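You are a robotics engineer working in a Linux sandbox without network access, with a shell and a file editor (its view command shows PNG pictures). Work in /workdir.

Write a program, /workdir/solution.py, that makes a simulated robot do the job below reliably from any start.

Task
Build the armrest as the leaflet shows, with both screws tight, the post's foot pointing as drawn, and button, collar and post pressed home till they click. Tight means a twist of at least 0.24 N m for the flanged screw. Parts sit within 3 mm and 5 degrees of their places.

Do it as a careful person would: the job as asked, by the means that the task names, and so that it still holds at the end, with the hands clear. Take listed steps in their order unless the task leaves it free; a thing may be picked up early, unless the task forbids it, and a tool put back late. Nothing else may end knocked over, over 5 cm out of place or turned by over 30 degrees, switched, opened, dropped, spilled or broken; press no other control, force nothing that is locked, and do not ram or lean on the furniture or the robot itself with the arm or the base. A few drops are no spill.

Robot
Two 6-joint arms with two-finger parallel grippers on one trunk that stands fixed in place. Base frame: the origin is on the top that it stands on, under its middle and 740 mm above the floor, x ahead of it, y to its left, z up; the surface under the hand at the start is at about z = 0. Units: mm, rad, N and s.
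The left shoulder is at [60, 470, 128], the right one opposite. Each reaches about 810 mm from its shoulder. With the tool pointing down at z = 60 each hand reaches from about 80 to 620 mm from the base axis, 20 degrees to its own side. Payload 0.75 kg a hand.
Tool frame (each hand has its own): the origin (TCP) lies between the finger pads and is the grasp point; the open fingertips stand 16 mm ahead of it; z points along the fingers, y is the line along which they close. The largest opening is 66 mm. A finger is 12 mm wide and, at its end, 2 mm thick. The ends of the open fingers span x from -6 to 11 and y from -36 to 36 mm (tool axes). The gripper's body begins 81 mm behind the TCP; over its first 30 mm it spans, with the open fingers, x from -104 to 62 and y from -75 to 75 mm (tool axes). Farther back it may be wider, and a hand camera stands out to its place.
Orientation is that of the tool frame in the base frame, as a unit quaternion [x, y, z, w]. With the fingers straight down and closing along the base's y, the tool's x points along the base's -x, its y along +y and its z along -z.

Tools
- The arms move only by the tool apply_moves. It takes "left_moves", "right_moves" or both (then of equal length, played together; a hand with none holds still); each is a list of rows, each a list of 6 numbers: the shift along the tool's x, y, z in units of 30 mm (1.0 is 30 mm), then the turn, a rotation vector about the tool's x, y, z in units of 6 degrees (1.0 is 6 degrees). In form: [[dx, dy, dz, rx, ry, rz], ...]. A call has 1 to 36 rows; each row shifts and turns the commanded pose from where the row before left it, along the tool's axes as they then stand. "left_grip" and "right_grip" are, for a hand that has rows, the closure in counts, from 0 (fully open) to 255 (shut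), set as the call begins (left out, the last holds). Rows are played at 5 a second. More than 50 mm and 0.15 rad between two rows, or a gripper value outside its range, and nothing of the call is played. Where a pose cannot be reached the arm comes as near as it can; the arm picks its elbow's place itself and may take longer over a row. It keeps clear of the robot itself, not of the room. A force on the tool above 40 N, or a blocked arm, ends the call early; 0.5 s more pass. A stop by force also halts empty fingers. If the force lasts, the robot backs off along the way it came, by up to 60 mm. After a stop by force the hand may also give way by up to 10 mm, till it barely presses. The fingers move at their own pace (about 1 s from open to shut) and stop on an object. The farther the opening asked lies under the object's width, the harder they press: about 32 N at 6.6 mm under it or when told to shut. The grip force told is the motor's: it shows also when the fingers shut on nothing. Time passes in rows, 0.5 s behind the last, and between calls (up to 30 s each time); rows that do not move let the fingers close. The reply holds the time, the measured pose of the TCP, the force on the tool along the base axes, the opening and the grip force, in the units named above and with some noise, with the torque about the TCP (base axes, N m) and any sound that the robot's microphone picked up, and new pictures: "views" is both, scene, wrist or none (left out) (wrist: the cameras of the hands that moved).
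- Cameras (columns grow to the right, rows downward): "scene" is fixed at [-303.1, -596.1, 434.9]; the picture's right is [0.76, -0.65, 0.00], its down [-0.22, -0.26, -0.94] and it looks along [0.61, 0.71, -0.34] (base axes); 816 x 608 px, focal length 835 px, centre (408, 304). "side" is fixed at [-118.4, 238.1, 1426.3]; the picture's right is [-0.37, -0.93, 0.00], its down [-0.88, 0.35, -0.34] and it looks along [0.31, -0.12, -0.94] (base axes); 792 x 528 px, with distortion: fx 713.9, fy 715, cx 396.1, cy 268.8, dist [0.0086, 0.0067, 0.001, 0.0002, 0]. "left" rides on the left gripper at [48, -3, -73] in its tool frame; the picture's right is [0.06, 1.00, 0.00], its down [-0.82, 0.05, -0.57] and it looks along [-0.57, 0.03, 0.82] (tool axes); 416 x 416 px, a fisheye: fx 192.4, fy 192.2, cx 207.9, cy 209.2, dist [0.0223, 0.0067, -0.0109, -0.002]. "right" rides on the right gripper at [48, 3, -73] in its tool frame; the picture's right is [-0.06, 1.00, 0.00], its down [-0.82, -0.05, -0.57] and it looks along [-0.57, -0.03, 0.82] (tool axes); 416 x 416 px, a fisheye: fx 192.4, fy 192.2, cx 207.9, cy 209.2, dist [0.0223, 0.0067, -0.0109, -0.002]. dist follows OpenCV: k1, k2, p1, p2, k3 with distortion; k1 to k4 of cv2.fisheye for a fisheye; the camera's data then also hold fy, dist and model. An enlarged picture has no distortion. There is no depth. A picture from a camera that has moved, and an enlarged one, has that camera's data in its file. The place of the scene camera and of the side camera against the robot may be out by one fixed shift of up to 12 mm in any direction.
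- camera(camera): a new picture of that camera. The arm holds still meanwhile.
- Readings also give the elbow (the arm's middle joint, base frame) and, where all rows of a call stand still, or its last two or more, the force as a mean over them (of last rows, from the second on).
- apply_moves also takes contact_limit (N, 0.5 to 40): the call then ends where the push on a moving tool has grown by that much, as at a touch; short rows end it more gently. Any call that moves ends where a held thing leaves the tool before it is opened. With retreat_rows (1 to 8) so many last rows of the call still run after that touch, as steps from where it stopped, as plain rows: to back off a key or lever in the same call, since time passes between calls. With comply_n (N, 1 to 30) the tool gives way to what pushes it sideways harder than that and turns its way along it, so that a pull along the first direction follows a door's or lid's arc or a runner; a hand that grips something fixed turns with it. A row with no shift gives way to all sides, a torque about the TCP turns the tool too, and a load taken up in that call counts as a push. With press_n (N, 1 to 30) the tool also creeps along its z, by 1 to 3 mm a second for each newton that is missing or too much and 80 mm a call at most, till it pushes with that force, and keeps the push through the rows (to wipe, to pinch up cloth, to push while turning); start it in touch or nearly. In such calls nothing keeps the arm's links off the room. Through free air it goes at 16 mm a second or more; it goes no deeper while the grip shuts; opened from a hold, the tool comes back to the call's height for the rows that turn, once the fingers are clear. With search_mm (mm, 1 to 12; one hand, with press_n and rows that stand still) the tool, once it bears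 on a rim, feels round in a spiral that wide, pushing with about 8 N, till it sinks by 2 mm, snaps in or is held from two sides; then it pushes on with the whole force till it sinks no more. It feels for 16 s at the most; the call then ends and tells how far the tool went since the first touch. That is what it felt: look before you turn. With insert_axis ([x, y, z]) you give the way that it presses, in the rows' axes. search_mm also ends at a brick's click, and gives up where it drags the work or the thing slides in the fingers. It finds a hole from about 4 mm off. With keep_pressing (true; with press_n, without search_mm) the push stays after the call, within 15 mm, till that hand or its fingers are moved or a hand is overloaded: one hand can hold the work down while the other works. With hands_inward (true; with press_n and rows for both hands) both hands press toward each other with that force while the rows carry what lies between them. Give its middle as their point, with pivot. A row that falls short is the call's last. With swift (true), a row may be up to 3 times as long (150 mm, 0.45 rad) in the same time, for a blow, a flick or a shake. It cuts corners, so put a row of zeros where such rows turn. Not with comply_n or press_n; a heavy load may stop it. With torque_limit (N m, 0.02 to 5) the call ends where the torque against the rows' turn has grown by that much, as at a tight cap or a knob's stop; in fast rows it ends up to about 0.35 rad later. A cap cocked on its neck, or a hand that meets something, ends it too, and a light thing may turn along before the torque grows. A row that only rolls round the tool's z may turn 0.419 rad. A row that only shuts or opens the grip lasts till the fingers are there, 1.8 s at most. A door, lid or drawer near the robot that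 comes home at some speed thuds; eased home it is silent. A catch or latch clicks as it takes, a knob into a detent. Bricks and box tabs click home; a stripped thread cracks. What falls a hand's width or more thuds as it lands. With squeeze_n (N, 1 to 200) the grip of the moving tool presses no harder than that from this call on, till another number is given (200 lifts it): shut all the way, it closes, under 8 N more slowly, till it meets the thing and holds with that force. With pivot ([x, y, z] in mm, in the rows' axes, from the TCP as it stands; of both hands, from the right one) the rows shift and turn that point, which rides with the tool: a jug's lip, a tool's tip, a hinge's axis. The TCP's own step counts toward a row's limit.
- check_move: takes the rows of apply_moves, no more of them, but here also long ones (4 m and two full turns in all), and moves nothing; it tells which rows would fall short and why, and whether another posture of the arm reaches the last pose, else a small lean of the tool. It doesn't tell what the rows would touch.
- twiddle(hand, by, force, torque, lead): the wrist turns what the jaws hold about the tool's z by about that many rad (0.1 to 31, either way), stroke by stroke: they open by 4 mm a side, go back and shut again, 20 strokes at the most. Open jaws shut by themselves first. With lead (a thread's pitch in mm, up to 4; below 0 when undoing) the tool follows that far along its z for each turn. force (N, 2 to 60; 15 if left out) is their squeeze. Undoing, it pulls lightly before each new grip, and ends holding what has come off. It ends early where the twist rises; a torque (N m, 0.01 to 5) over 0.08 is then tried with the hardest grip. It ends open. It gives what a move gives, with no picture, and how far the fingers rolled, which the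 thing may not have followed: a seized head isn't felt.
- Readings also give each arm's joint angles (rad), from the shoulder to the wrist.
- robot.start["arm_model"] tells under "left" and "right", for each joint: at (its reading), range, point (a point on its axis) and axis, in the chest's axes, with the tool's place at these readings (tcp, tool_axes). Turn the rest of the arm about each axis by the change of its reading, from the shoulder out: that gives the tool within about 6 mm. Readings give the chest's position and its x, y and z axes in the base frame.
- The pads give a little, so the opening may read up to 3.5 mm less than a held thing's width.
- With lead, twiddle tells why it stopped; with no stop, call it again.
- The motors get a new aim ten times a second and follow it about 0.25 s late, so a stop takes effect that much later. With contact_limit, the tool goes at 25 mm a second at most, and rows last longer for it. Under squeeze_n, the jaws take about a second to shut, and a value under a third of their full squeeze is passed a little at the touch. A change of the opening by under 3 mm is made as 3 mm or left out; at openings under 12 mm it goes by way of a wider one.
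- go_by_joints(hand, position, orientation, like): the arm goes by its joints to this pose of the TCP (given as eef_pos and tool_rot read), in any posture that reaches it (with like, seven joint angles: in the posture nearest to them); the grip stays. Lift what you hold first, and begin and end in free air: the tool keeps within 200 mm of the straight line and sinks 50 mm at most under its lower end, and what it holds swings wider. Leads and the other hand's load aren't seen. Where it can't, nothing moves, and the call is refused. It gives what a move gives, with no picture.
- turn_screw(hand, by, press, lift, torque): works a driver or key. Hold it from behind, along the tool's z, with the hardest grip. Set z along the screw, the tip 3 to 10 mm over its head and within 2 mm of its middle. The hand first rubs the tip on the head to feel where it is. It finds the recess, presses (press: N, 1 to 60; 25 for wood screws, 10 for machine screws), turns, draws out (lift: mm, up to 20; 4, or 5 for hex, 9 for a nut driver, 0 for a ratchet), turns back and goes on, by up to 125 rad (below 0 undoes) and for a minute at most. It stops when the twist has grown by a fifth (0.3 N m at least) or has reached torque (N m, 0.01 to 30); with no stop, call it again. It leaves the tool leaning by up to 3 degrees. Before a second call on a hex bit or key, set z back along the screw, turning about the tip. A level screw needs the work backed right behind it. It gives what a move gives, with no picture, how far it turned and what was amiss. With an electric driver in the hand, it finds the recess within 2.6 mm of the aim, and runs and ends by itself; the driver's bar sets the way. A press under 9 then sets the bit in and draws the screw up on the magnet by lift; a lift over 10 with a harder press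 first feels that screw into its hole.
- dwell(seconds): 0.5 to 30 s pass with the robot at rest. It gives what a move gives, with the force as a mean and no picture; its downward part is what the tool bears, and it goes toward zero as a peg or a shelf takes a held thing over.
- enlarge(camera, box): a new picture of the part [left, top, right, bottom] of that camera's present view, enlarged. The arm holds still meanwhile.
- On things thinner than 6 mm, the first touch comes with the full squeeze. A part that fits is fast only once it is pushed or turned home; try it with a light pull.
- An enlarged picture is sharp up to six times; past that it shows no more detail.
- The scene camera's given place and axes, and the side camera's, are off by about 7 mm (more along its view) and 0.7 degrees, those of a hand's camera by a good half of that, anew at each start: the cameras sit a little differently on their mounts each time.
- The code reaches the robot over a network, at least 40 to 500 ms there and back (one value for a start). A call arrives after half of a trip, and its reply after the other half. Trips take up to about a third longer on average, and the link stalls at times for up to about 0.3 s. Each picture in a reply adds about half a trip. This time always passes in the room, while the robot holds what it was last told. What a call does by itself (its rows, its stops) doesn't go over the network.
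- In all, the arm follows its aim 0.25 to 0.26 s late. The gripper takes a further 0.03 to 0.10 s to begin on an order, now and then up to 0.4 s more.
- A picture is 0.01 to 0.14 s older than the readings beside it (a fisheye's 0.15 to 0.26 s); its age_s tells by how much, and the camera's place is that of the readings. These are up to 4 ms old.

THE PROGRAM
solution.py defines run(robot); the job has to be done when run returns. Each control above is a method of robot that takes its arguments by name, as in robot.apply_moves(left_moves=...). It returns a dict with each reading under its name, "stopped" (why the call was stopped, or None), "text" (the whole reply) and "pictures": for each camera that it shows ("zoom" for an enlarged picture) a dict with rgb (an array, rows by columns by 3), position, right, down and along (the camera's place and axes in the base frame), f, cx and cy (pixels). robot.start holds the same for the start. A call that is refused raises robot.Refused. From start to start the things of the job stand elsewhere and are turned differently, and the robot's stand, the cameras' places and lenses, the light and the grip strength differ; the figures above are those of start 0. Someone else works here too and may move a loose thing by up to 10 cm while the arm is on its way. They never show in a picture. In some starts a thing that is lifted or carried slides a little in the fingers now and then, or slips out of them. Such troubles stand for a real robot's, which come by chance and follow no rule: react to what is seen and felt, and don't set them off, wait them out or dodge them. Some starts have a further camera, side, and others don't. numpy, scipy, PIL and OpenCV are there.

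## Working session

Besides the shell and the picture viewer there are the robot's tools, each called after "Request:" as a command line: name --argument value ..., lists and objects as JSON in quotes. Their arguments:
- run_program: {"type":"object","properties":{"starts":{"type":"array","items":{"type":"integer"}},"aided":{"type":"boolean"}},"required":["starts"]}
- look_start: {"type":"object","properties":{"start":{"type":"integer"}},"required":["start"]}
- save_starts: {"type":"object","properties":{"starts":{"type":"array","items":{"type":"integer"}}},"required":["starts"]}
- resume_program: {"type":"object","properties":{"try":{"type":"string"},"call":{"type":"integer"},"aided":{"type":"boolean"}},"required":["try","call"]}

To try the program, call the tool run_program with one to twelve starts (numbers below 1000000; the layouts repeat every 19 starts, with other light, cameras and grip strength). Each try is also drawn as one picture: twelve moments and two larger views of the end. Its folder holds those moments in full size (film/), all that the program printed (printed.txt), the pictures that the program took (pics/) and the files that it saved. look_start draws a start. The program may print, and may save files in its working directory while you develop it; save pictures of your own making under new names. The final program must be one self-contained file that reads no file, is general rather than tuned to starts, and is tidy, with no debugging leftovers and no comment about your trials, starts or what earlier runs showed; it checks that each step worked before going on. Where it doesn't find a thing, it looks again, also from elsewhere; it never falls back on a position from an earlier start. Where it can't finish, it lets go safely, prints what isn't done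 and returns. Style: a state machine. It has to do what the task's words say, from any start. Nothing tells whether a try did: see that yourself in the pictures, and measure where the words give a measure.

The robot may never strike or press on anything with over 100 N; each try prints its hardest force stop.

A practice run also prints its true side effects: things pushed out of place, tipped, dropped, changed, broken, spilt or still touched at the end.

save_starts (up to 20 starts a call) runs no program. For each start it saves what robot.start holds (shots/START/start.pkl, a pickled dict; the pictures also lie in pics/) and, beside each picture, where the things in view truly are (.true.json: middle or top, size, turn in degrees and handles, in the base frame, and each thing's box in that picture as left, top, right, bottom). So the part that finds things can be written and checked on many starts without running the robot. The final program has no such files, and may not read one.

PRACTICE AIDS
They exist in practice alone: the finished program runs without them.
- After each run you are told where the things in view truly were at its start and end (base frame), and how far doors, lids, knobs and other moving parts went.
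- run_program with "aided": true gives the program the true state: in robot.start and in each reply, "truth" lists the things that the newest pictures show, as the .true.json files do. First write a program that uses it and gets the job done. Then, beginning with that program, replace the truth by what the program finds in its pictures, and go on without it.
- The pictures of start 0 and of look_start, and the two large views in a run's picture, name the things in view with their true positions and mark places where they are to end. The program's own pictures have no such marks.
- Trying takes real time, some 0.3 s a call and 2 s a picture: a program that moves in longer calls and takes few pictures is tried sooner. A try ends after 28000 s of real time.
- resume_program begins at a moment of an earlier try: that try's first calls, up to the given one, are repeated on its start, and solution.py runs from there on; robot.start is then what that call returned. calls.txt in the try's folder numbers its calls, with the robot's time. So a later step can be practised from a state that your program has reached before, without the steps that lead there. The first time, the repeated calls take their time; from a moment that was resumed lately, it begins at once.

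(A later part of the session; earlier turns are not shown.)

```bash
cd /workdir && wc -l dev/*.py && cat dev/m_parts.py
```

```text
   100 dev/aid.py
    40 dev/ba2.py
    45 dev/basic.py
    23 dev/drop.py
    29 dev/fake.py
    26 dev/fl.py
    88 dev/m_cell.py
   193 dev/m_find.py
   105 dev/m_geom.py
   425 dev/m_hand.py
   178 dev/m_job.py
    90 dev/m_kin.py
    77 dev/m_move.py
   174 dev/m_parts.py
   230 dev/m_plan.py
   202 dev/m_screw.py
   226 dev/m_shapes.py
   293 dev/m_skill.py
   153 dev/m_stock.py
   402 dev/m_vision.py
   269 dev/m_work.py
    31 dev/mover.py
    73 dev/param.py
    29 dev/sv.py
    23 dev/trace.py
    36 dev/util.py
  3560 total
from m_shapes import *


# ---------------------------------------------------------------------------
# The parts: how each can be held, and how it can rest on the bench
# ---------------------------------------------------------------------------
class Grasp:
    """The tool's pose in a part's frame, with the width that the fingers close on.

    The fingertips stand `aside` of the point. With a `ledge`, they sink by that much more, till they rest on the part."""

    def __init__(self, point, axes, width, bite, cost, aside=0.0, ledge=0.0):
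        self.point, self.width, self.cost, self.ledge = vec(*point), width, cost, ledge
        self.tool = pose(self.point - axes @ (TIP - (aside, 0, bite)), axes)

    def slid_to(self, hold):
        """This grasp as it has become, with the part at `hold` in the tool's frame."""
        grasp = copy.copy(self)
        grasp.tool = inv(hold)
        return grasp

    def least_cost(self, place):
        """What speaks against this grasp of a part in this place: chiefly how far the tool leans."""
        return self.cost + (math.degrees(math.acos(np.clip(-place[2, :3] @ self.tool[:3, 2], -1, 1))) / 25) ** 2


def pinches(point, width, bite, tilts, across=(EY, -EY), toward=-EZ, cost=0.0, asides=(0,)):
    """Grasps whose fingertips pass a point by `bite`, coming along `toward` or tilted from it."""
    return [Grasp(point, frame(about(y, tilt) @ toward, y), width, bite, cost, aside)
            for y in across for tilt in tilts for aside in asides]


class Kind:
    """What is known of a sort of thing.

    `marks` are points inside it, by the colour that it has there. `rests` are the ways in which it lies still,
    the usual one first, and `topples` those from which it falls into one of them. A large thing is looked
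    for at the heights `levels`, and may lean by about `lean` degrees. `pushes` hold the fingertips just over
    its top, and `in_hand` is its shape with the edges stressed that matter while it is held. A `ragged`
    outline does not tell how far off the thing is. `gleams` are points of bright steel on its top, and a
    `key` is the small shape by which alone its ends differ; turned by `flip` it looks much the same from afar.
    It has its `weight` in newtons, and the shoulder lifts it up to the load `reach`."""

    def __init__(self, name, shape, marks=None, grasps=(), rests=(), turns=1, reversible=False, topples=(), levels=(),
                 lean=1.5, pushes=(), in_hand=None, ragged=False, gleams=None, key=None, flip=None, weight=0.0, reach=0.93):
        self.name, self.shape, self.marks, self.grasps, self.round = name, shape, marks, grasps, turns > 2
        self.levels, self.lean, self.pushes, self.in_hand = levels, lean, pushes, in_hand or shape
        self.ragged, self.gleams, self.key, self.flip, self.weight, self.reach = ragged, gleams, key, flip, weight, reach
        rims = [(x + r * c, y + r * s, z) for x, y, z0, z1, r0, r1, _ in shape.limbs
                for z, r in np.linspace((z0, r0), (z1, r1), 2 + int((z1 - z0) / 9)) for c, s in ((1, 0), (0, 1), (-1, 0), (0, -1))]
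        points = np.r_[shape.rows[:, :3], np.reshape(rims, (-1, 3)), np.zeros((int(not len(shape.rows)), 3))]
        self.points = points[::len(points) // 120 + 1]
        self.middle = (points.min(0) + points.max(0)) / 2
        self.radius = np.linalg.norm(points - self.middle, axis=1).max()
        self.twins = [pose(R=about(EZ, 360 * k / turns)) for k in range(turns)]
        if reversible:
            self.twins += [pose(2 * self.middle[2] * EZ, about(EX, 180)) @ twin for twin in self.twins]
        self.rests, self.topples = ([pose(vec(*-(R @ self.middle)[:2], -(points @ R[2]).min()), R) for R in turned]
                                    for turned in (rests, topples))

    def alike(self, T):
        """All poses that look the same as this one."""
        return [T @ twin for twin in self.twins]

    def nearest(self, T, wanted):
        """The pose that looks the same as T and is turned least from the wanted one."""
        best = max(self.alike(T), key=lambda option: np.sum(option[:3, :3] * wanted[:3, :3]))
        if self.round:
            best[:3, :3] = turn_onto(wanted[:3, 2], best[:3, 2]) @ wanted[:3, :3]
        return best

    def lowest(self, T):
        return apply(T, self.points)[:, 2].min()

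    def resting(self, T):
        """The pose near T in which the thing lies flat on a known level, or T if it seems propped."""
        ups = [(rest @ twin)[2, :3] for rest in self.rests for twin in self.twins]
        if self.round:
            ups = [about(EZ, heading(T[2]) - heading(up)) @ up for up in ups]
        up = T[:3, :3] @ max(ups, key=lambda up: up @ T[2, :3])
        middle = apply(T, self.middle)
        flat = pose(middle, turn_onto(up, EZ)) @ pose(-middle) @ T
        drop = min((level - self.lowest(flat) for level in LEVELS), key=abs)
        return shifted(flat, drop * EZ) if abs(drop) < 5 and angle(up, EZ) < (12 if self.radius < 20 else 5.5) else T


class Thing:
    def __init__(self, kind, T=None, fixed=False):
        self.kind, self.T = kind, T
        self.fixed = fixed          # whether it is furniture, or part of the armrest by now
        self.last = None            # where it was before it got lost
        self.daring = 0             # by how many steps the margins are cut, since no hand can take it otherwise

    @property
    def middle(self):
        return apply(self.T, self.kind.middle)

    def balls(self):
        return np.c_[apply(self.T, self.kind.points), np.zeros(len(self.kind.points))]

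    def lose(self):
        if self.T is not None:
            self.last, self.T = self.middle, None


def tipped(*degrees, axis=EX):
    return [about(axis, d) for d in degrees]


def lattice(xs, ys, zs):
    return np.stack(np.meshgrid(xs, ys, zs, indexing="ij"), -1).reshape(-1, 3).astype(float)


def hoop(radius, zs, count=6):
    return np.array([about(EZ, 360 * k / count) @ (radius, 0, z) for k in range(count) for z in zs])


STEEP = (0, 10, -10, 20, -20, 30, -30, 40, -40, 48, -48, 60, -60)
ALL_ROUND = STEEP + (75, -75, 90, -90, 105, -105, 120, -120, 135, -135, 150, -150, 180)

PLATE = Kind(
    "plate", strap_shape(2.0, 4, 102, 24), {"pale": lattice((-98, -69, -41, -14, 14, 41, 69, 98), (-18, 18), 2)},
    pinches((0, 0, 2), 48, 4.5, STEEP[:7], (EY,)) + pinches((0, 0, 2), 48, 3, STEEP[:7], (EY,), cost=2)
    + pinches((0, 0, 2), 48, 0.6, (0,), (EY,), cost=4)
    + [grasp for along in (9, -9, 16, -16, 23, -23) for bite in (3, 0.6)
       for grasp in pinches((along, 0, 2), 48, bite, STEEP[:5:2], (EY,), cost=8 + abs(along) / 2 - bite)],
    tipped(0), 2, reversible=True, levels=(22, 0, 12, PAD_TOP, STUD_TOP))
SLEEVE = Kind(
    "sleeve", sleeve_shape(),
    {"dark": np.r_[lattice((-94, -70, -40, 40, 70, 94), (-15, 15), 5), lattice((-19, 19), (-9, 9), (50, 92))]},
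    pinches((0, 0, 70), 31.2, 4, STEEP) + pinches((0, 0, 78), 31.2, 4, ALL_ROUND[13:19], cost=4)
    + pinches((0, 0, 70), 51.2, 4, STEEP[5:], (EX, -EX), cost=3) + pinches((0, 0, 55), 51.2, 4, ALL_ROUND[13:21], (EX, -EX), cost=4),
    tipped(0, 93.4, -93.4) + tipped(129, -129, axis=EY), levels=(0, 12, 22, 42, STUD_TOP), key=boss_shape())
SCREW = Kind(
    "screw", screw_shape(), {"grey": np.r_[hoop(8, [12.5]), lattice(0, 0, (2, 7, 15))]},
    pinches((0, 0, 12.6), 20, 3.6, STEEP, (EY,)) + pinches((0, 0, 5), 5.7, 2.5, (130, -135, 150, -150, 165, -165, 180), (EY,))
    + pinches((0, 0, 12.6), 20, 3.2, STEEP[:5], (EY,), cost=4, asides=(3, -3)) + [Grasp((0, 0, 14.5), DOWN, 10.8, 0, 25, ledge=1.5)]
    + pinches((0, 0, 12.6), 20, 2.5, ALL_ROUND[11:19], (EY,), cost=3),
    tipped(0, 58, 180), 24, topples=tipped(85), gleams=hoop(8.5, [13], 20))
SPRING = Kind(
    "spring", spring_shape(), {"coiled": hoop(3.8, (2, 9, 17, 24), 4)},
    pinches((0, 0, 18), 11, 2.5, ALL_ROUND[:17], (EY,)) + pinches((0, 0, 18), 11, 0.5, STEEP[7:], (EY,), cost=1)
    + pinches((0, 0, 20), 11, 2.5, STEEP[:3], (EY,), cost=4, asides=(2.5, -2.5)),
    tipped(0, 90), 24, reversible=True, ragged=True, gleams=np.r_[hoop(5.2, [25.5], 20), hoop(4.2, [25.5], 20)])
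BUTTON = Kind(
    "button", button_shape(), {"orange": hoop(11, (3, 19))},
    pinches((0, 0, 12), 27, 4, ALL_ROUND, (EY,)), tipped(0, 180, 90), 24, pushes=pinches((0, 0, 26), 6, 0, STEEP[:7], (EY,)))
COLLAR = Kind(
    "collar", collar_shape(), {"grey": np.r_[lattice((-26, 26), (-15, 0, 15), (3, 15)), lattice((-9, 9), (-16, 16), (3, 15))]},
    pinches((0, 0, 9), 38.4, 4, ALL_ROUND, (EY,)) + pinches((0, 0, 9), 58.4, 4, ALL_ROUND, (EX,), cost=2)
    + pinches((0, 0, 15), 38.4, 2, STEEP[:9], (EY,), cost=6) + pinches((0, 0, 15), 58.4, 2, STEEP[:9], (EX,), cost=8),
    tipped(0, 180, 90) + tipped(90, axis=EY), 2, lean=3, pushes=pinches((0, 0, 21), 30, 0, STEEP[:7], (EY,)))
POST = Kind(
    "post", post_shape(), {"black": np.r_[lattice((-10, 10), 0, np.linspace(10, 144, 7)), lattice((-12, 12), (25, 50, 76), 152.5)]},
    [grasp for height, tilts, cost in ((122, (-17, -8, -28), 0), (111, (-17, -28), 1.5), (95, (0, 17, -17), 1),
                                       (70, (0, 17, -17), 3), (45, (0, 17, -17, 30, -30), 6))
     for s in (1, -1) for grasp in pinches((0, 0, height), 20, 8, tilts, (s * EY,), -s * EX, cost)],
    tipped(88.5, -88.5, axis=EY) + tipped(95, 180), levels=(0, 14, 40), lean=6, weight=4.0, reach=1.025,
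    pushes=pinches((0, 0, 159), 24, 0, STEEP[:9], (EX, -EX)))
DRIVING = [grasp for height, bite, cost in ((170, 9, 0), (170, 5, 1), (155, 7, 1.5))
           for grasp in pinches((0, 0, height), 33.2, bite, (-20,), (EY,), -EX, cost)]
DRIVER = Kind(
    "screwdriver", driver_shape(),
    {"yellow": lattice(0, (-7, 7), (108, 116, 190, 196)), "black": lattice(0, (-9, 9), (135, 155, 175)),
     "grey": lattice(0, 0, (30, 60, 85))},
    DRIVING + [grasp for height, width in ((188, 34), (160, 33), (135, 29), (110, 27))
               for grasp in pinches((0, 0, height), width, 5, (0, 30, -30), (EY,), -EX, 2)],
    tipped(-88.5, axis=EY), 24, levels=(0, 14, 40), in_hand=driver_shape(0.3, 0.6, 1, 4), flip=pose(304 * EZ, about(EX, 180)))
LEAFLET = Kind(
    "leaflet", leaflet_shape(),
    {"white": np.r_[lattice(2, np.linspace(-203, 203, 9), 5), lattice(20, (-203, 203), 40)],
     "bench": np.r_[lattice(-9, np.linspace(-203, 203, 9), 0), lattice((0, 15), (-222, 222), 0)]}, rests=tipped(0))
PAD = Kind("pad", studs_shape())
STAND = Kind("stand", stand_shape())
```

```bash
cd /workdir && cat dev/m_skill.py
```

```text
from m_stock import *


# ---------------------------------------------------------------------------
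# Handling: taking a part, turning it over if need be, putting it down
# ---------------------------------------------------------------------------
class Handler(Finder):
    SNUG = (4, 2.5)         # how far each finger opens where a part is let go

    def inspect(self, hand, thing):
        """Measures a loose thing from where the hand stands; tells whether it is still there."""
        kind = thing.kind
        self.look(hand, (thing.middle, kind.radius + 16))
        sights, fits = [self.sight(hand.views[-1], thing)], []
        aloft = np.all(np.abs(apply(inv(self.jig), thing.middle) - (0, 0, PAD_TOP + 100)) < (45, 125, 100))     # on the pad
        for start in [thing.T] if kind.flip is None else [thing.T, thing.T @ kind.flip]:
            lean = max(kind.lean, 4 * aloft)
            prior = spread((8, 8, 0.7 * lean), (lean, lean, 8), offset=start[:3, :3] @ kind.middle)
            fits.append(scored(sights, kind, self.match(hand, thing, start if aloft else kind.resting(start), prior)))
        fit = max(fits, key=lambda fit: fit.score)
        self.note("inspect", hand, thing, fit)
        if fit.score > (0.55 if aloft else 1.1 if kind.levels else 0.75):
            thing.T = fit.T
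            self.turned_round(hand, thing)
        else:
            thing.lose()
        return thing.T is not None

    def turned_round(self, hand, thing, least=-math.inf):
        """Whether a part's key shows better at its other end, and by the `least` evidence; if so, its pose is put right."""
        key, screens, evidence = thing.kind.key, self.screens(thing), []
        poses = [thing.T, thing.T @ pose(R=about(EZ, 180))]
        for T in poses if key else ():
            view = hand.picture(apply(T, key.rows[:, :3].mean(0)), 26)
            hand.views.remove(view)
            share = fit_shape([view], key, T, spread(1, 0.2), screens, (9, 5, 3)).share
            evidence.append((share - 0.4) * len(seen_edges(view, key, T, screens)[0]))
            self.note("key", hand, share, evidence[-1])
        if key and evidence[1] > max(evidence[0] + 8, least):
            thing.T = poses[1]
        return thing.T is poses[1]

    def measure_hold(self, hand):
        """Measures how the part sits in the fingers, from the present pictures; it may have slid or swung."""
        T, thing = hand.T, hand.held
        place, pinch = T @ hand.hold, apply(T @ hand.hold, hand.source.grasp.point)
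        lever = pinch - place[:3, 3]
        prior = spread((2, 0.8, 2), (2, 2 if thing.kind.ragged else 5, 2), T[:3, :3], lever) + hand.felt * spread((99, 99, 0.3), 99)
        if thing.kind.ragged:
            prior += spread((99, 99, 0.2), 99, frame(pinch - (T @ hand.mount)[:3, 3], T[:3, 1]), lever)
        fit = self.match(hand, thing, place, prior)
        starts = [shifted(place, -slide * EZ) for slide in (7, 14, 21) if fit.share < 0.75 and slide < thing.kind.radius / 3]
        starts += [pose(pinch, about(T[:3, 1], swing)) @ pose(-pinch) @ place for swing in (0, 20, -20) if fit.share < 0.6]
        for start in starts:
            other = self.match(hand, thing, start, spread((4, 0.8, 4), (3, 9, 3), T[:3, :3], lever))
            fit = other if other.share > fit.share + 0.12 and other.count > 0.8 * fit.count else fit
        self.note("hold", hand, thing, fit)
        if fit.share > 0.35:
            hand.hold = inv(T) @ fit.T
        return fit.share > 0.35

    def tool_for(self, hand, place):
        """The tool's pose that puts the held part at a place."""
        return hand.held.kind.nearest(place, hand.T @ hand.hold) @ inv(hand.hold)

    # -- taking --------------------------------------------------------------
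    def fetch(self, thing, offers):
        """Takes a thing with one of the grasps that `offers` lists, with their costs, for each hand."""
        for _ in range(9):
            if thing.T is None:
                self.search()
            if thing.T is None:
                hidden = thing.last is None or (self.post.T is not None and math.dist(thing.last, self.post.middle) < 110)
                if not (hidden and self.move_aside(self.post)):
                    raise Trouble(f"the {thing.kind.name} is nowhere to be seen")
                continue
            if any(self.burdens(other, thing) and self.move_aside(other, thing) for other in self.loose(but=thing)):
                continue
            take = self.best_take(thing, thing.T, offers)
            if take is None:
                self.rearrange(thing, offers)
            elif self.pick(thing, take):
                return take.hand
        raise Trouble(f"the {thing.kind.name} could not be taken")

    def loose(self, but):
        return [thing for thing in self.things if thing is not but and not thing.fixed and thing.T is not None]

    def burdens(self, other, thing):
        """Whether lifting a thing would lift the other one too."""
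        room, balls = Room([(other.kind.shape, other.T)]), thing.balls()
        lifted = min(room.clearance(balls + (0, 0, height, 0)) for height in range(6, 41, 3))
        return lifted < np.clip(room.clearance(balls), 0, 3) - 2.5

    def best_take(self, thing, place, offers, **options):
        takes = [Planner(self, hand, thing).cheapest(costs, thing.kind.alike(place), **options) for hand, costs in offers.items()]
        return min((take for take in takes if take), key=lambda take: take.cost, default=None)

    def pick(self, thing, stance):
        """Tells whether the thing is in the hand; if not, where it lies has been measured anew."""
        hand, grasp = stance.hand, stance.grasp
        self.note("pick", hand, thing.kind.name, grasp.width, angle(stance.T[:3, 2], -EZ), stance.cost, stance.opening)
        self.attempt = stance
        self.travel(hand, stance.backed, stance.opening)
        if not self.inspect(hand, thing):
            return False
        place = thing.kind.nearest(thing.T, stance.place)
        T = place @ grasp.tool
        if (max(apart(T, stance.T)) > 12 or hand.line(T) is None or hand.joints_for(shifted(T, 28 * EZ)) is None
                or min(Planner(self, hand, thing).elbow_room(T, stance.opening, place, stance.berth)) < -1.2 - 0.8 * thing.daring):
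            return False
        hand.move(T @ pose(-16 * EZ))
        hand.settle(T @ pose(-16 * EZ), TIP, 1.8, 2, within=4)
        hand.move(T, 6)
        hand.settle(T, TIP, 1.0, 1.5, within=1.0)
        if grasp.ledge:
            hand.lower(apply(T, TIP)[2] - grasp.ledge - 1.5, TIP, 4)
        self.note("at grasp", hand, gap(hand.T @ pose(TIP), T @ pose(TIP))[:3], hand.force)
        hand.pause(opening=0, squeeze_n=200)
        hand.pause()
        self.note("closed", hand, hand.opening, hand.squeeze, grasp.width)
        if abs(hand.opening - grasp.width + 1.5) > 4:
            hand.pause(opening=stance.opening)
            hand.back_off(Stance.BACK)
            hand.mishaps[grasp] += 1
            thing.lose()
            return False
        stance.place, stance.T, hold = place, T, inv(hand.T) @ place
        if thing is self.driver and self.home is None:
            self.home = place
        hand.held, hand.hold, hand.source, hand.felt = thing, shifted(hold, -apply(hold, grasp.point)[1] * EY), stance, False
        thing.daring = 0
        if hand.burden(hand.q) > Hand.LIFTS:
            hand.glide(Planner(self, hand).hoist(), 9, free=False)
        else:
            hand.move(shifted(hand.T, 28 * EZ), 8)
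        if not self.still_holds(hand):
            raise Trouble(f"the {thing.kind.name} slipped out of the fingers")
        return True

    def still_holds(self, hand):
        """Whether the fingers still have their part; if not, it counts as lost."""
        if hand.held and hand.opening < 2:
            hand.held.T = self.where(hand.held)
            hand.held.lose()
            hand.held = None
        return hand.held is not None

    # -- putting down ----------------------------------------------------------
    def release(self, hand, opening):
        hand.held.T, hand.held = self.where(hand.held), None
        hand.pause(opening=opening)
        hand.back_off(Stance.BACK)

    def put(self, stance):
        """Sets the held thing down gently in this stance."""
        def droop(T):
            return max(0, thing.kind.lowest(stance.place) - thing.kind.lowest(T @ hand.hold))

        hand, thing = stance.hand, stance.hand.held
        self.travel(hand, hand.sunk(-droop(stance.T), TIP, stance.lifted))
        self.look(hand, (apply(self.where(thing), thing.kind.middle), thing.kind.radius + 14))
        self.measure_hold(hand)
        T = self.tool_for(hand, stance.place)
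        fingers = placed_balls(T, hand_balls(stance.opening))
        T = shifted(T, max(0, 1 - (fingers[:, 2] - fingers[:, 3]).min()) * EZ)
        if max(apart(T, stance.T)) > 30 or hand.line(shifted(T, 8 * EZ)) is None or hand.joints_for(T) is None:
            T = shifted(stance.T, droop(stance.T) * EZ)
        hand.move(hand.over(T, TIP, 9), 6)
        hand.lower(apply(T, TIP)[2], TIP, 5)
        self.note("put", hand, thing.kind.name, apply(hand.T, TIP) - apply(T, TIP), hand.force)
        self.release(hand, stance.opening)
        thing.lose()

    def let_go(self, hand):
        """The last resort: lowers the held thing where the hand is till it touches, and opens."""
        thing = hand.held
        for _ in range(30):
            if not hand.touching and thing.kind.lowest(self.where(thing)) > 1:
                hand.glide([hand.sunk(8, TIP)], 4, free=False)
        self.release(hand, hand.opening + 9)
        thing.lose()

    def free_spots(self, thing, crews, shun=None):
        """Roomy spots on the bench, the handiest first. A hand of each crew reaches them; none is near the thing to shun."""
        room = Planner(self, self.hands[0], thing).room
        grid = level_grid(np.arange(110, 560, 15), np.arange(-420, 421, 15), 0).reshape(-1, 3)
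        free = room.distances(grid + 10 * EZ, slice(None)).min(0)
        worth = np.minimum(free, thing.kind.radius + 45) - 0.04 * np.linalg.norm(grid - thing.middle, axis=1)
        worth[free < 0.4 * thing.kind.radius + 22] = -np.inf
        for crew in crews:
            worth -= np.min([hand.chain.strain(grid) for hand in crew], 0)
        if shun:
            worth[Room([(shun.kind.shape, shun.T)]).distances(grid, slice(None)).min(0) < thing.kind.radius + 85] = -np.inf
        for _ in range(14):
            if np.isfinite(worth.max()):
                spot = grid[worth.argmax()]
                worth[np.linalg.norm(grid - spot, axis=1) < 55] = -np.inf
                yield spot

    def placings(self, thing, spot):
        """The poses in which a thing can be let go on a spot, each with the pose that it then rests in."""
        kind, room = thing.kind, Planner(self, self.hands[0], thing).room
        for start in kind.rests + kind.topples:
            rest = max(kind.rests, key=lambda rest: np.sum(rest[:3, :3] * start[:3, :3]))
            for yaw in [0] if kind.round and abs(start[2, 2]) > 0.99 else range(0, 360, 30):
                spin = pose(spot, about(EZ, yaw))
                if room.clearance(Thing(kind, spin @ start).balls(), 20) > 12:
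                    yield spin @ start, spin @ rest

    def plan_shift(self, thing, start, offers=None, shun=None, shifts=1):
        """Cost and stances of taking a thing from `start` to a free spot, or None.

        With `offers`, one of those grasps is to suit the thing after so many shifts."""
        planners = [Planner(self, hand, thing) for hand in self.hands]
        takes = {planner: found for planner in planners if (found := planner.stances(thing.kind.alike(start)))}
        crews = [[planner.hand for planner in takes]]
        if offers and shifts == 1:
            crews.append([hand for hand in offers if offers[hand]])
        costs = {planner: {grasp: take.cost for grasp, take in found.items()} for planner, found in takes.items()}
        plans = []
        for count, spot in enumerate(self.free_spots(thing, crews, shun) if all(crews) else ()):
            for place, rest in self.placings(thing, spot):
                for planner, found in takes.items():
                    put = planner.cheapest(costs[planner], thing.kind.alike(place), plays=self.SNUG)
                    if put and shifts > 1:
                        if self.plan_shift(thing, rest, offers, shun):
                            return put.cost, found[put.grasp], put
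                    elif onward := put and (self.best_take(thing, rest, offers) if offers else put):
                        plans.append((put.cost + onward.cost + count / 2, found[put.grasp], put))
            if count >= 3 and (plans or shifts > 1):
                break
        return min(plans, key=lambda plan: plan[0], default=None)

    def shift(self, thing, plan):
        """Carries out such a plan. Things that lay close may have been propped, so they are looked for anew."""
        _, take, put = plan
        if self.pick(thing, take):
            near = Room([(thing.kind.shape, take.place)])
            self.put(put)
            for other in self.loose(but=thing):
                if near.clearance(other.balls()) < 4:
                    other.lose()
            self.search()

    def move_aside(self, thing, shun=None):
        """Tells whether there was a way to take a thing elsewhere."""
        plan = None if thing.fixed or thing.T is None else self.plan_shift(thing, thing.T, shun=shun)
        if plan:
            self.shift(thing, plan)
        return plan is not None

    def hinders(self, other, thing):
        """Whether a thing could be taken somehow if the other were not there."""
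        T, other.T = other.T, None
        free = self.best_take(thing, thing.T, {hand: dict.fromkeys(thing.kind.grasps, 0) for hand in self.hands})
        other.T = T
        return free is not None

    def rearrange(self, thing, offers, shun=None):
        """Lays a thing so that it can be taken as needed, or clears away the part that is in the way."""
        plan = self.plan_shift(thing, thing.T, offers, shun) or self.plan_shift(thing, thing.T, offers, shun, 2)
        if plan:
            self.shift(thing, plan)
            return
        gaps = {other: Room([(other.kind.shape, other.T)]).clearance(thing.balls(), 90) for other in self.loose(but=thing)}
        near = (other for other in sorted(gaps, key=gaps.get) if gaps[other] < 4 or (gaps[other] < 80 and self.hinders(other, thing)))
        if any(self.move_aside(other, thing) for other in near):
            return
        if thing.daring == 2:
            thing.lose()
            raise Trouble(f"no hand can take the {thing.kind.name} as it lies")
        thing.daring += 1

    def homes(self):
        """Poses that count as the screwdriver's place, in groups, the nearest first."""
        for far in (0, 12, 25):
            yield [T for way in range(0, 360, 45 if far else 360) for T in DRIVER.alike(shifted(self.home, far * about(EZ, way) @ EX))]

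    def put_back(self, hand):
        """Sets the held thing down: the screwdriver in its place, a part where it was taken or on a free spot."""
        thing, stance = hand.held, hand.source
        slid = max(apart(inv(hand.hold), stance.grasp.tool)) > 22
        grasp = stance.grasp.slid_to(hand.hold) if slid else stance.grasp
        if thing is self.driver:
            groups = self.homes()
        elif slid or thing.kind.lowest(stance.place) > 30:
            groups = ([T for place, _ in self.placings(thing, spot) for T in thing.kind.alike(place)]
                      for spot in self.free_spots(thing, [[hand]]))
        else:
            groups = ()
        puts = (Planner(self, hand, thing).cheapest({grasp: 0}, places, plays=self.SNUG) for places in groups)
        self.put(next((put for put in puts if put), stance))
```

```bash
cd /workdir && cat dev/m_work.py dev/m_stock.py
```

```text
from m_skill import *


# ---------------------------------------------------------------------------
# Fitting: setting a part into its place and pressing it home
# ---------------------------------------------------------------------------
class Seat:
    """Where a part goes, in the frame of the thing that takes it.

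    Its underside meets that thing at height `mouth`, with `play` mm and `twist` degrees to spare, and
    is let go `short` of its place. `spots` (x, radius) are what to look at in lining it up.
    `landing` is the way to a flat beside a shallow mouth, on which the part can feel the mouth's height.
    A part that looks more than `slack` too high is not in."""

    def __init__(self, base, T, mouth, play, spots, twist=1.5, short=0.0, entry=8.0, landing=None, slack=3.0, snaps=False):
        self.base, self.local, self.play, self.spots = base, T, play, spots
        self.twist, self.short, self.landing, self.slack, self.snaps = twist, short, landing, slack, snaps
        self.turns = itertools.cycle((20, 75, -30))     # of a hand that has another look at it
        self.depth = mouth - T[2, 3]
        self.entry = min(self.depth - short, entry)     # how far the part is lowered to see whether it goes in

    @property
    def T(self):
        return self.base.T @ self.local

    def at(self, height):
        """The part's pose with its underside at this height over the mouth."""
        return self.T @ pose((self.depth + height) * EZ)


class Fitter(Handler):
    LOOSE, SEATED = 44.4, 38.4      # heights of a screw's tip on the thread's start and when it is home

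    def __init__(self, robot):
        super().__init__(robot)
        across, holes = about(EZ, -90), ((STUD, 34), (-STUD, 34))
        self.seats = {
            self.plate: Seat(self.pad, pose(PAD_TOP * EZ, across), STUD_TOP, 0.6, holes, twist=0.4, short=5.0),
            self.sleeve: Seat(self.pad, pose((PAD_TOP + 4) * EZ, across), STUD_TOP, 0.6, holes, twist=0.4),
            **{screw: Seat(self.pad, pose((0, y, self.LOOSE)), STUD_TOP, 0.6, ((0, 20),), short=1.5, landing=-12 * EX, slack=5)
               for screw, y in zip(self.screws, (-STUD, STUD))},
            self.spring: Seat(self.sleeve, pose((BOSS, 0, 9)), BOSS_TOP, 0.7, ((0, 26),), short=4.5, entry=10, slack=8),
            self.button: Seat(self.sleeve, pose((BOSS, 0, 17.3)), BOSS_TOP, 0.6, ((0, 30),), slack=8, snaps=True),
            self.collar: Seat(self.sleeve, pose((0, 0, 88.5)), TOWER_TOP, 0.7, ((0, 52),), slack=8, snaps=True),
            self.post: Seat(self.collar, pose((0, 0, -80)), 17, 1.0, ((0, 52),), slack=8, snaps=True)}

    @contextlib.contextmanager
    def foreseen(self, thing):
        """The bench as it will be at this part's turn: earlier parts in their seats, later ones cleared away."""
        now, parts = {part: part.T for part in self.seats}, list(self.seats)
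        for part in parts:
            if part is not thing:
                part.T = self.seats[part].T if parts.index(part) < parts.index(thing) else None
        try:
            yield
        finally:
            for part, T in now.items():
                part.T = T

    def keep_in_reach(self, thing):
        """Moves a part that could no longer be taken once the sleeve's tower stands beside it."""
        for _ in range(4):
            with self.foreseen(thing):
                offers, tower = self.offers(self.leaves(thing)), Thing(SLEEVE, self.sleeve.T)
                if thing.T is None or self.best_take(thing, thing.T, offers) or self.plan_shift(thing, thing.T, offers):
                    return
            self.rearrange(thing, offers, tower)

    def leaves(self, thing):
        """For each hand and grasp, the stance in which it leaves the thing in its seat."""
        seat = self.seats[thing]
        places = thing.kind.alike(seat.at(seat.short - seat.depth))
        return {hand: Planner(self, hand, thing).stances(places, lift=seat.depth - seat.short + 28, plays=self.SNUG)
                for hand in self.hands}

    @staticmethod
    def offers(leaves):
        return {hand: {grasp: 1.5 * stance.cost for grasp, stance in found.items()} for hand, found in leaves.items()}

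    def mount(self, thing):
        """Brings a part into its seat. One that is down but has not clicked is pressed on from above."""
        seat = self.seats[thing]
        if not thing.fixed and self.near_seat(thing):
            self.recheck(thing, seat)
        if not thing.fixed:
            self.set_in(thing, seat)
        if seat.snaps and not self.clicked():
            try:
                self.press_down(thing)
            finally:
                thing.fixed = self.clicked()
        if not thing.fixed:
            raise Trouble(f"the {thing.kind.name} did not click home")

    def near_seat(self, thing):
        spot = thing.last if thing.T is None else thing.middle
        return spot is not None and math.dist(spot, apply(self.seats[thing].T, thing.kind.middle)) < 70

    def recheck(self, thing, seat):
        """Looks from a new side whether a part that was let go or lost near its seat is in it after all."""
        known, guess = thing.T, seat.T
        thing.T = guess
        hands = self.hands if apply(inv(self.pad.T), thing.middle)[1] > 20 else self.hands[::-1]
        with contextlib.suppress(Trouble):
            hand = self.glance(thing.middle, 150 + thing.kind.radius / 2, next(seat.turns), 24, hands)
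            if hand:
                self.confirm(hand, thing, seat)
        if thing.T is None or thing.T is guess:
            thing.T = known

    def set_in(self, thing, seat):
        """Fetches a part, sets it into its seat and sees that it is there."""
        leaves = self.leaves(thing)
        hand = self.fetch(thing, self.offers(leaves))
        leave = leaves[hand][hand.source.grasp]
        self.note("leave", hand, angle(leave.T[:3, 2], -EZ), leave.cost, leave.opening)
        self.heard.clear()
        self.travel(hand, leave.lifted)
        try:
            self.enter(hand, seat)
            self.slide(hand, seat)
            if seat.snaps:
                self.press(hand, hand.hold[:3, 3], 34, seat.T[2, 3] - 5)
        finally:
            thing.fixed = seat.snaps and self.clicked()
        self.release(hand, leave.opening)
        self.confirm(hand, thing, seat)

    def study(self, hand, seat, wide=False):
        """Sees the held part and its seat in the same pictures. A part that has slid or swung too low is lifted clear."""
        if not self.still_holds(hand):
            raise Trouble("the part slipped out of the fingers")
        above = (self.where(hand.held)[2, 3] - seat.at(0)[2, 3]) / 2
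        spots = [(apply(seat.at(above + min(hand.held.kind.middle[2], 10)), (x, 0, 0)), radius + above) for x, radius in seat.spots]
        if wide:
            self.look(hand, (seat.at(0)[:3, 3], 120), *spots)
        else:
            hand.pause()
            for spot in spots:
                hand.picture(*spot)
        self.refit(hand, seat.base)
        if not self.measure_hold(hand):
            raise Trouble(f"the {hand.held.kind.name} does not sit in the fingers as it should")
        T = self.tool_for(hand, seat.at(seat.short - seat.depth))
        if Planner(self, hand).room.clearance(placed_balls(T, hand_balls(round(hand.opening)))) < -2:
            raise Trouble(f"the {hand.held.kind.name} has shifted too far in the fingers")
        sunk = seat.at(0)[2, 3] + 8 * wide - hand.held.kind.lowest(self.where(hand.held))
        if sunk > 0:
            hand.rise(apply(hand.T, TIP)[2] + sunk + 2, TIP)
        return self.tool_for(hand, seat.at(0)), hand.hold[:3, 3]

    def enter(self, hand, seat):
        """Lines the held part up and lowers it into the mouth of its seat."""
        T, point = self.study(hand, seat, wide=True)
        hand.move(hand.over(T, point, 6), 6)
        hand.settle(T, point, 2, 2, height=6, within=3, tries=3)
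        T, point = self.study(hand, seat)
        mouth = seat.at(0)[2, 3]
        if seat.landing is not None:
            hand.move(hand.over(shifted(T, seat.landing), point, 5), 6)
            hand.lower(mouth - 6, point)
            self.feel_depth(hand, mouth)
            hand.rise(mouth + 4, point)
            T, point = self.tool_for(hand, seat.at(0)), hand.hold[:3, 3]
            hand.move(hand.over(T, point, 5), 6)
        for attempt in range(7):
            aside = about(EZ, 120 * attempt) @ EX * (attempt > 2)
            hand.settle(shifted(T, aside), point, seat.play, (1.2, 1.2, seat.twist), height=5, within=2.5)
            left = hand.lower(mouth - seat.entry, point)
            self.note("lowered", hand, left, hand.force, apply(hand.T, point) - seat.at(0)[:3, 3])
            if left > seat.entry / 3 and math.dist(apply(hand.T, point)[:2], apply(T, point)[:2] + aside[:2]) < 1.35:
                hand.rub(point, 1.5)
                left = hand.lower(mouth - seat.entry, point)
                self.note("rubbed", hand, left, hand.force, apply(hand.T, point) - seat.at(0)[:3, 3])
            if left <= seat.entry / 3:
                return
            if not hand.felt:
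                self.feel_depth(hand, mouth - 0.4)
            hand.rise(mouth + 3, hand.hold[:3, 3])
            T, point = self.study(hand, seat)
        raise Trouble(f"the {hand.held.kind.name} does not go in")

    def feel_depth(self, hand, height, most=4.0):
        """A touch at a known height tells how far along the camera's line of sight the held part is."""
        place = hand.T @ hand.hold
        sight = unit(place[:3, 3] - (hand.T @ hand.mount)[:3, 3])
        self.note("felt", hand, height - place[2, 3], hand.force)
        hand.hold = inv(hand.T) @ shifted(place, sight * np.clip(height - place[2, 3], -most, most) / min(sight[2], -0.5))
        hand.felt = True

    def slide(self, hand, seat):
        """Takes the held part straight down till it is at its seat or meets resistance."""
        start = hand.T
        left = (start @ hand.hold)[2, 3] - seat.T[2, 3] - seat.short
        for travel in np.linspace(0, left, math.ceil(max(left - 1, 0) / 14) + 1)[1:]:
            if hand.force[2] < 12 and not (seat.snaps and self.clicked()):
                hand.move(shifted(start, -travel * EZ), 4, free=False)
                self.note("slid", hand, (hand.T @ hand.hold)[2, 3] - seat.T[2, 3], hand.force)

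    def press(self, hand, point, most, floor):
        """Pushes a point of the tool down, harder and harder, till it clicks or the point passes the floor."""
        for force in np.minimum(np.arange(10, most + 20, 4), most):
            if not self.clicked() and apply(hand.T, point)[2] > floor:
                hand.push(point, force)
                self.note("pushed", hand, force, apply(hand.T, point), hand.force, hand.opening)
        hand.relax()

    def press_down(self, thing):
        """Presses on a part with both fingertips."""
        stance = self.best_take(thing, thing.T, {hand: dict.fromkeys(thing.kind.pushes, 0) for hand in self.hands}, plays=(0,))
        if stance is None:
            raise Trouble(f"no hand can press on the {thing.kind.name}")
        hand, top = stance.hand, apply(stance.T, TIP)
        self.travel(hand, stance.backed, stance.opening)
        self.look(hand, (top, 45))
        self.refit(hand, thing)
        T = thing.kind.nearest(thing.T, stance.place) @ stance.grasp.tool
        hand.move(hand.over(T, TIP, 8), 6)
        hand.settle(T, TIP, 1, 2, height=6, within=3)
        hand.lower(top[2] - 9, TIP)
        self.press(hand, TIP, 33, top[2] - 10)
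        hand.back_off(Stance.BACK)

    def clicked(self):
        return any(word in sound for sound in self.heard for word in ("snap", "click"))

    def dull(self, view, thing):
        """Whether a steel part fails to stand out against the dark sleeve, whose holes have much its outline."""
        if thing.kind.gleams is None:
            return False
        red = view.smooth[..., 0]
        light = sample(np.ascontiguousarray(red), view.project(apply(thing.T, thing.kind.gleams))[None])
        self.note("gleam", None, np.percentile(light, 70) / np.percentile(red, 40))
        return np.percentile(light, 70) < 1.5 * np.percentile(red, 40)

    def askew(self, hand, thing, seat):
        """The best fit of a part that leans in the mouth of its seat, or has come down beside it."""
        middle, starts = thing.middle, [shifted(thing.T, 5 * EZ)]
        prior = spread(2.5, (9, 9, 2), offset=middle - thing.T[:3, 3])
        if thing.kind is SCREW:
            starts = [pose(middle, about(about(EZ, way) @ EX, 28)) @ pose(-middle) @ thing.T for way in range(0, 360, 45)]
        elif not seat.snaps and thing.kind.levels:
            starts, prior = [shifted(thing.T, seat.depth * EZ)], spread((8, 8, 4), (3, 3, 6))
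        return max((self.match(hand, thing, start, prior) for start in starts), key=lambda fit: fit.share)

    def confirm(self, hand, thing, seat):
        """Sees, with the fingers off it, that a part is down in its seat."""
        kind = thing.kind
        thing.T = goal = kind.nearest(seat.T, thing.T)
        self.look(hand, (thing.middle, kind.radius + 14))
        if not thing.fixed:
            prior = spread((1.5, 1.5, 3), (2.5, 2.5, 1.5))
            fits = [self.match(hand, thing, shifted(goal, height * EZ), prior) for height in (0, 5, 11)]
            fit = max(fits, key=lambda fit: fit.share - 0.01 * abs(fit.p[2] - goal[2, 3]))
            self.note("confirm", hand, thing, fit)
            if (seat.snaps or fit.share < 0.65) and not kind.ragged:
                other = self.askew(hand, thing, seat)
                self.note("askew", hand, thing, other)
                fit = other if other.share > fit.share + (0.05 if seat.snaps else 0.15) else fit
            thing.T, off = fit.T, fit.p - goal[:3, 3]
            if fit.share < 0.5 or self.dull(hand.views[-1], thing):
                thing.lose()
                raise Trouble(f"the {kind.name} is not in its place")
            if off[2] > seat.slack or math.hypot(*off[:2]) > 6 or angle(fit.T[:3, 2], goal[:3, 2]) > 8:
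                raise Trouble(f"the {kind.name} is not down in its place")
            if self.turned_round(hand, thing, 8):
                raise Trouble(f"the {kind.name} is the wrong way round")
        thing.T, thing.fixed = goal, True
        self.refit(hand, thing)
from m_move import *


# ---------------------------------------------------------------------------
# Taking stock: finding the jig, the leaflet and every loose thing
# ---------------------------------------------------------------------------
class Finder(Mover):
    # Rounds of points to look at from afar, in the jig's frame, each with the hand's turn.
    OUTLOOKS = ([(-170, -130, 15), (130, -140, 70), (-170, 130, 15), (130, 140, 70)],
                [(0, -330, 40), (150, -20, 40), (-200, -260, -30), (-190, 0, 60), (0, 330, 40)])

    def find_fixtures(self, pictures):
        """Lays the jig's frame by the given pictures, then ties both hands to it. Returns their wide views."""
        fits = {name: find_jig(View(picture), self.jig_shape) for name, picture in pictures.items()}
        most = max(fit.count for fit in fits.values())
        fits = {name: fit for name, fit in fits.items() if fit.share > 0.5 and fit.count > 0.3 * most}
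        if self.jig is None:
            if not fits:
                raise Trouble("the pad is not to be seen")
            trust = [1 if name in self.lens else 20 for name in fits]
            yaw = np.average([heading(fit.T[:3, 0]) for fit in fits.values()], weights=trust)
            self.jig = pose(np.mean([fit.p for fit in fits.values()], 0) * (1, 1, 0), about(EZ, yaw))
            self.pad.T = self.jig.copy()
        views = [self.tie(hand) for hand in sorted(self.hands, key=lambda hand: apart(hand.T, self.jig)[0])]
        self.find_leaflet(views)
        return views

    def tie(self, hand):
        """Ties a hand to the jig, from where it stands or else from over the jig. Returns its wide view."""
        side = np.sign(hand.chain.shoulder[1])
        for attempt in range(4):
            if attempt or math.dist(hand.T[:2, 3], self.jig[:2, 3]) > 240:
                over = pose(apply(self.jig, (-50, side * (130 - 20 * attempt), 235)), about(EZ, -12 * side * attempt) @ DOWN)
                self.travel(hand, hand.joints_for(over, Planner.POSTURE))
            hand.pause(opening=Hand.OPEN)
            if (hand.calibrate_mount() or attempt > 1) and self.look(hand, (apply(self.jig, (-20, 0, 10)), 170)):
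                return hand.views[0]
        raise Trouble(f"the {hand.side} hand does not see the jig")

    def find_leaflet(self, views):
        """The leaflet's stand is the one tall thing near the work."""
        self.leaflet.T = None
        sights = [self.sight(view) for view in views]
        places = level_grid(self.jig[0, 3] + np.arange(90, 280, 5), np.arange(-520, 100, 5), 0).reshape(-1, 3)
        for T in propose(sights, LEAFLET, LEAFLET.rests[0], places, range(-20, 21, 2))[:1]:
            fit = fit_shape(views, LEAFLET.shape, T, spread((8, 8, 0.5), (0.3, 0.3, 3)), self.screens(), (8, 5, 3))
            self.note("leaflet", None, fit.p, fit.share, likeness(sights, LEAFLET.marks, fit.T[:3, :3], fit.p[None])[0])
            if likeness(sights, LEAFLET.marks, fit.T[:3, :3], fit.p[None])[0] > 0.5:
                self.leaflet.T = fit.T
                return
        raise Trouble("the leaflet is not to be seen")

    def missing(self):
        return [thing for thing in self.things if thing.T is None]

    def search(self, views=()):
        """Looks for all missing things: first where they last were, then all over the bench."""
        views, tried = list(views), []
        rounds = [[(thing.last * (1, 1, 0), turn) for thing in self.missing() if thing.last is not None for turn in (10, 80)]]
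        rounds += [[(apply(self.jig, (x, y, 0)), turn) for x, y, turn in outlooks] for outlooks in self.OUTLOOKS]
        for outlooks in rounds:
            if outlooks and self.missing():
                for point, turn in outlooks:
                    hand = self.glance(point, 290, turn)
                    views += hand.views[:1] if hand else []
                for thing in self.missing():
                    if thing.kind.levels and views:
                        self.spot_large(thing, views)
                self.spot_small(views, tried)

    def spot_large(self, thing, views):
        sights, best = [self.sight(view) for view in views], Fit(np.eye(4))
        for k, level in enumerate(thing.kind.levels):
            if best.score < (1.8 if thing.last is not None else 1.6 if k == 1 else 1.3):
                places = level_grid(np.arange(90, self.jig[0, 3] + 350, 6), np.arange(-500, 560, 6), level).reshape(-1, 3)
                fits = recognise(sights, thing.kind, places, self.screens())
                fits = [fit for fit in fits if np.all(apply(inv(self.jig) @ fit.T, thing.kind.middle)[:2] < (320, 490))]
                best = max(fits + [best], key=lambda fit: fit.score)
        if thing.kind.flip is not None and best.score > 0:
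            start = thing.kind.resting(best.T @ thing.kind.flip)
            prior = spread((6, 6, 1.5), (1.5, 1.5, 5), offset=(best.T - start)[:3, 3] / 2)
            other = best_fit(views, thing.kind.shape, start, prior, self.screens())
            best = max(best, scored(sights, thing.kind, other), key=lambda fit: fit.score)
        self.note("large", None, thing, best)
        if best.score > 1.1:
            thing.T = thing.kind.resting(best.T)

    def spot_small(self, views, tried):
        """Goes to the patches that most views agree on and sees what they are."""
        for _ in range(9):
            if all(thing.kind.levels for thing in self.missing()):
                return
            patches = [(*middle, min(1, area / 120), k) for k, view in enumerate(views)
                       for middle, area in self.sight(view).patches()
                       if area < 6000 and all(np.linalg.norm(middle - spot) > 24 for spot in tried)]
            if not patches:
                return
            points, weights, owners = np.split(np.array(patches), (3, 4), 1)
            near = (np.linalg.norm(points[:, None] - points, axis=2) < 20) * weights.T
            support = sum((near * (owners.T == k)).max(1) for k in range(len(views)))
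            if support.max() < 0.6:
                return
            tried.append(np.average(points, 0, near[support.argmax()]))
            self.examine(tried[-1], views, min(support.max(), 4))

    def examine(self, spot, views, support):
        """Tells from close by, and if need be from several sides, which small part lies at a spot, and how."""
        loose = [thing for thing in self.things if not thing.fixed and not thing.kind.levels]
        places = footings(self.jig_shape, self.jig, spot, 34, 2)
        for thing in (self.plate, self.sleeve):
            if thing.fixed:
                tops = footings(thing.kind.shape, thing.T, spot, 34, 2)
                places = np.r_[places, tops[tops[:, 2] > 0]]
        sights, options, ranked = [], [], []
        for turn in (70, -10, 130):
            hand = self.glance(spot, 190, turn, 28)
            if hand is None:
                continue
            views.append(hand.views[0])
            sights.append(self.sight(hand.views[-1]))
            for kind in dict.fromkeys(thing.kind for thing in loose):
                fits = recognise(sights[-1:], kind, places, self.screens(), range(0, 360, 15))
                options += [(kind, rest, fit.T) for rest, fit in enumerate(fits) if fit.score > 0.45]
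            ranked = sorted(((self.weigh(sights, kind, T) + 0.15 * (rest == 0), kind.name, rest, k)
                             for k, (kind, rest, T) in enumerate(options)), reverse=True)
            self.note("examine", hand, spot, support, [(name, rest, round(score, 2)) for score, name, rest, _ in ranked[:4]], [(options[k][0], options[k][2]) for *_, k in ranked[:1]])
            if not ranked or ranked[0][0] < 0.6:
                return
            rival = next((option[0] for option in ranked if option[1:3] != ranked[0][1:3]), 0)
            if ranked[0][0] > 1.9 - 0.5 * len(sights) and ranked[0][0] - rival > 0.35 / len(sights) ** 2:
                break
        if ranked and ranked[0][0] + 0.15 * support > 1.3:
            kind, _, T = options[ranked[0][3]]
            thing = min((thing for thing in loose if thing.kind is kind),
                        key=lambda thing: -1 if thing.T is None else np.linalg.norm(thing.middle - spot))
            if thing.T is None or ranked[0][0] > 1.6:
                thing.T = T

    def weigh(self, sights, kind, T):
        """The mean score of a pose over pictures that may each be a little off."""
        prior = spread((2.5, 2.5, 1), (kind.lean, kind.lean, 4))
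        fits = [fit_shape([sight.view], kind.shape, T, prior, self.screens(), (9, 6, 4, 2.5)) for sight in sights]
        return np.mean([scored([sight], kind, fit).score for sight, fit in zip(sights, fits)])

    def find_studs(self):
        """Measures just where the pad's studs stand, if need be from a second side."""
        for turn in (20, 70):
            hand = self.glance(apply(self.pad.T, (0, 0, STUD_TOP)), 210, turn)
            if hand:
                for y in (STUD, -STUD):
                    hand.picture(apply(self.pad.T, (0, y, 45)), 18)
                if self.refit(hand, self.pad, 2.5):
                    return
```

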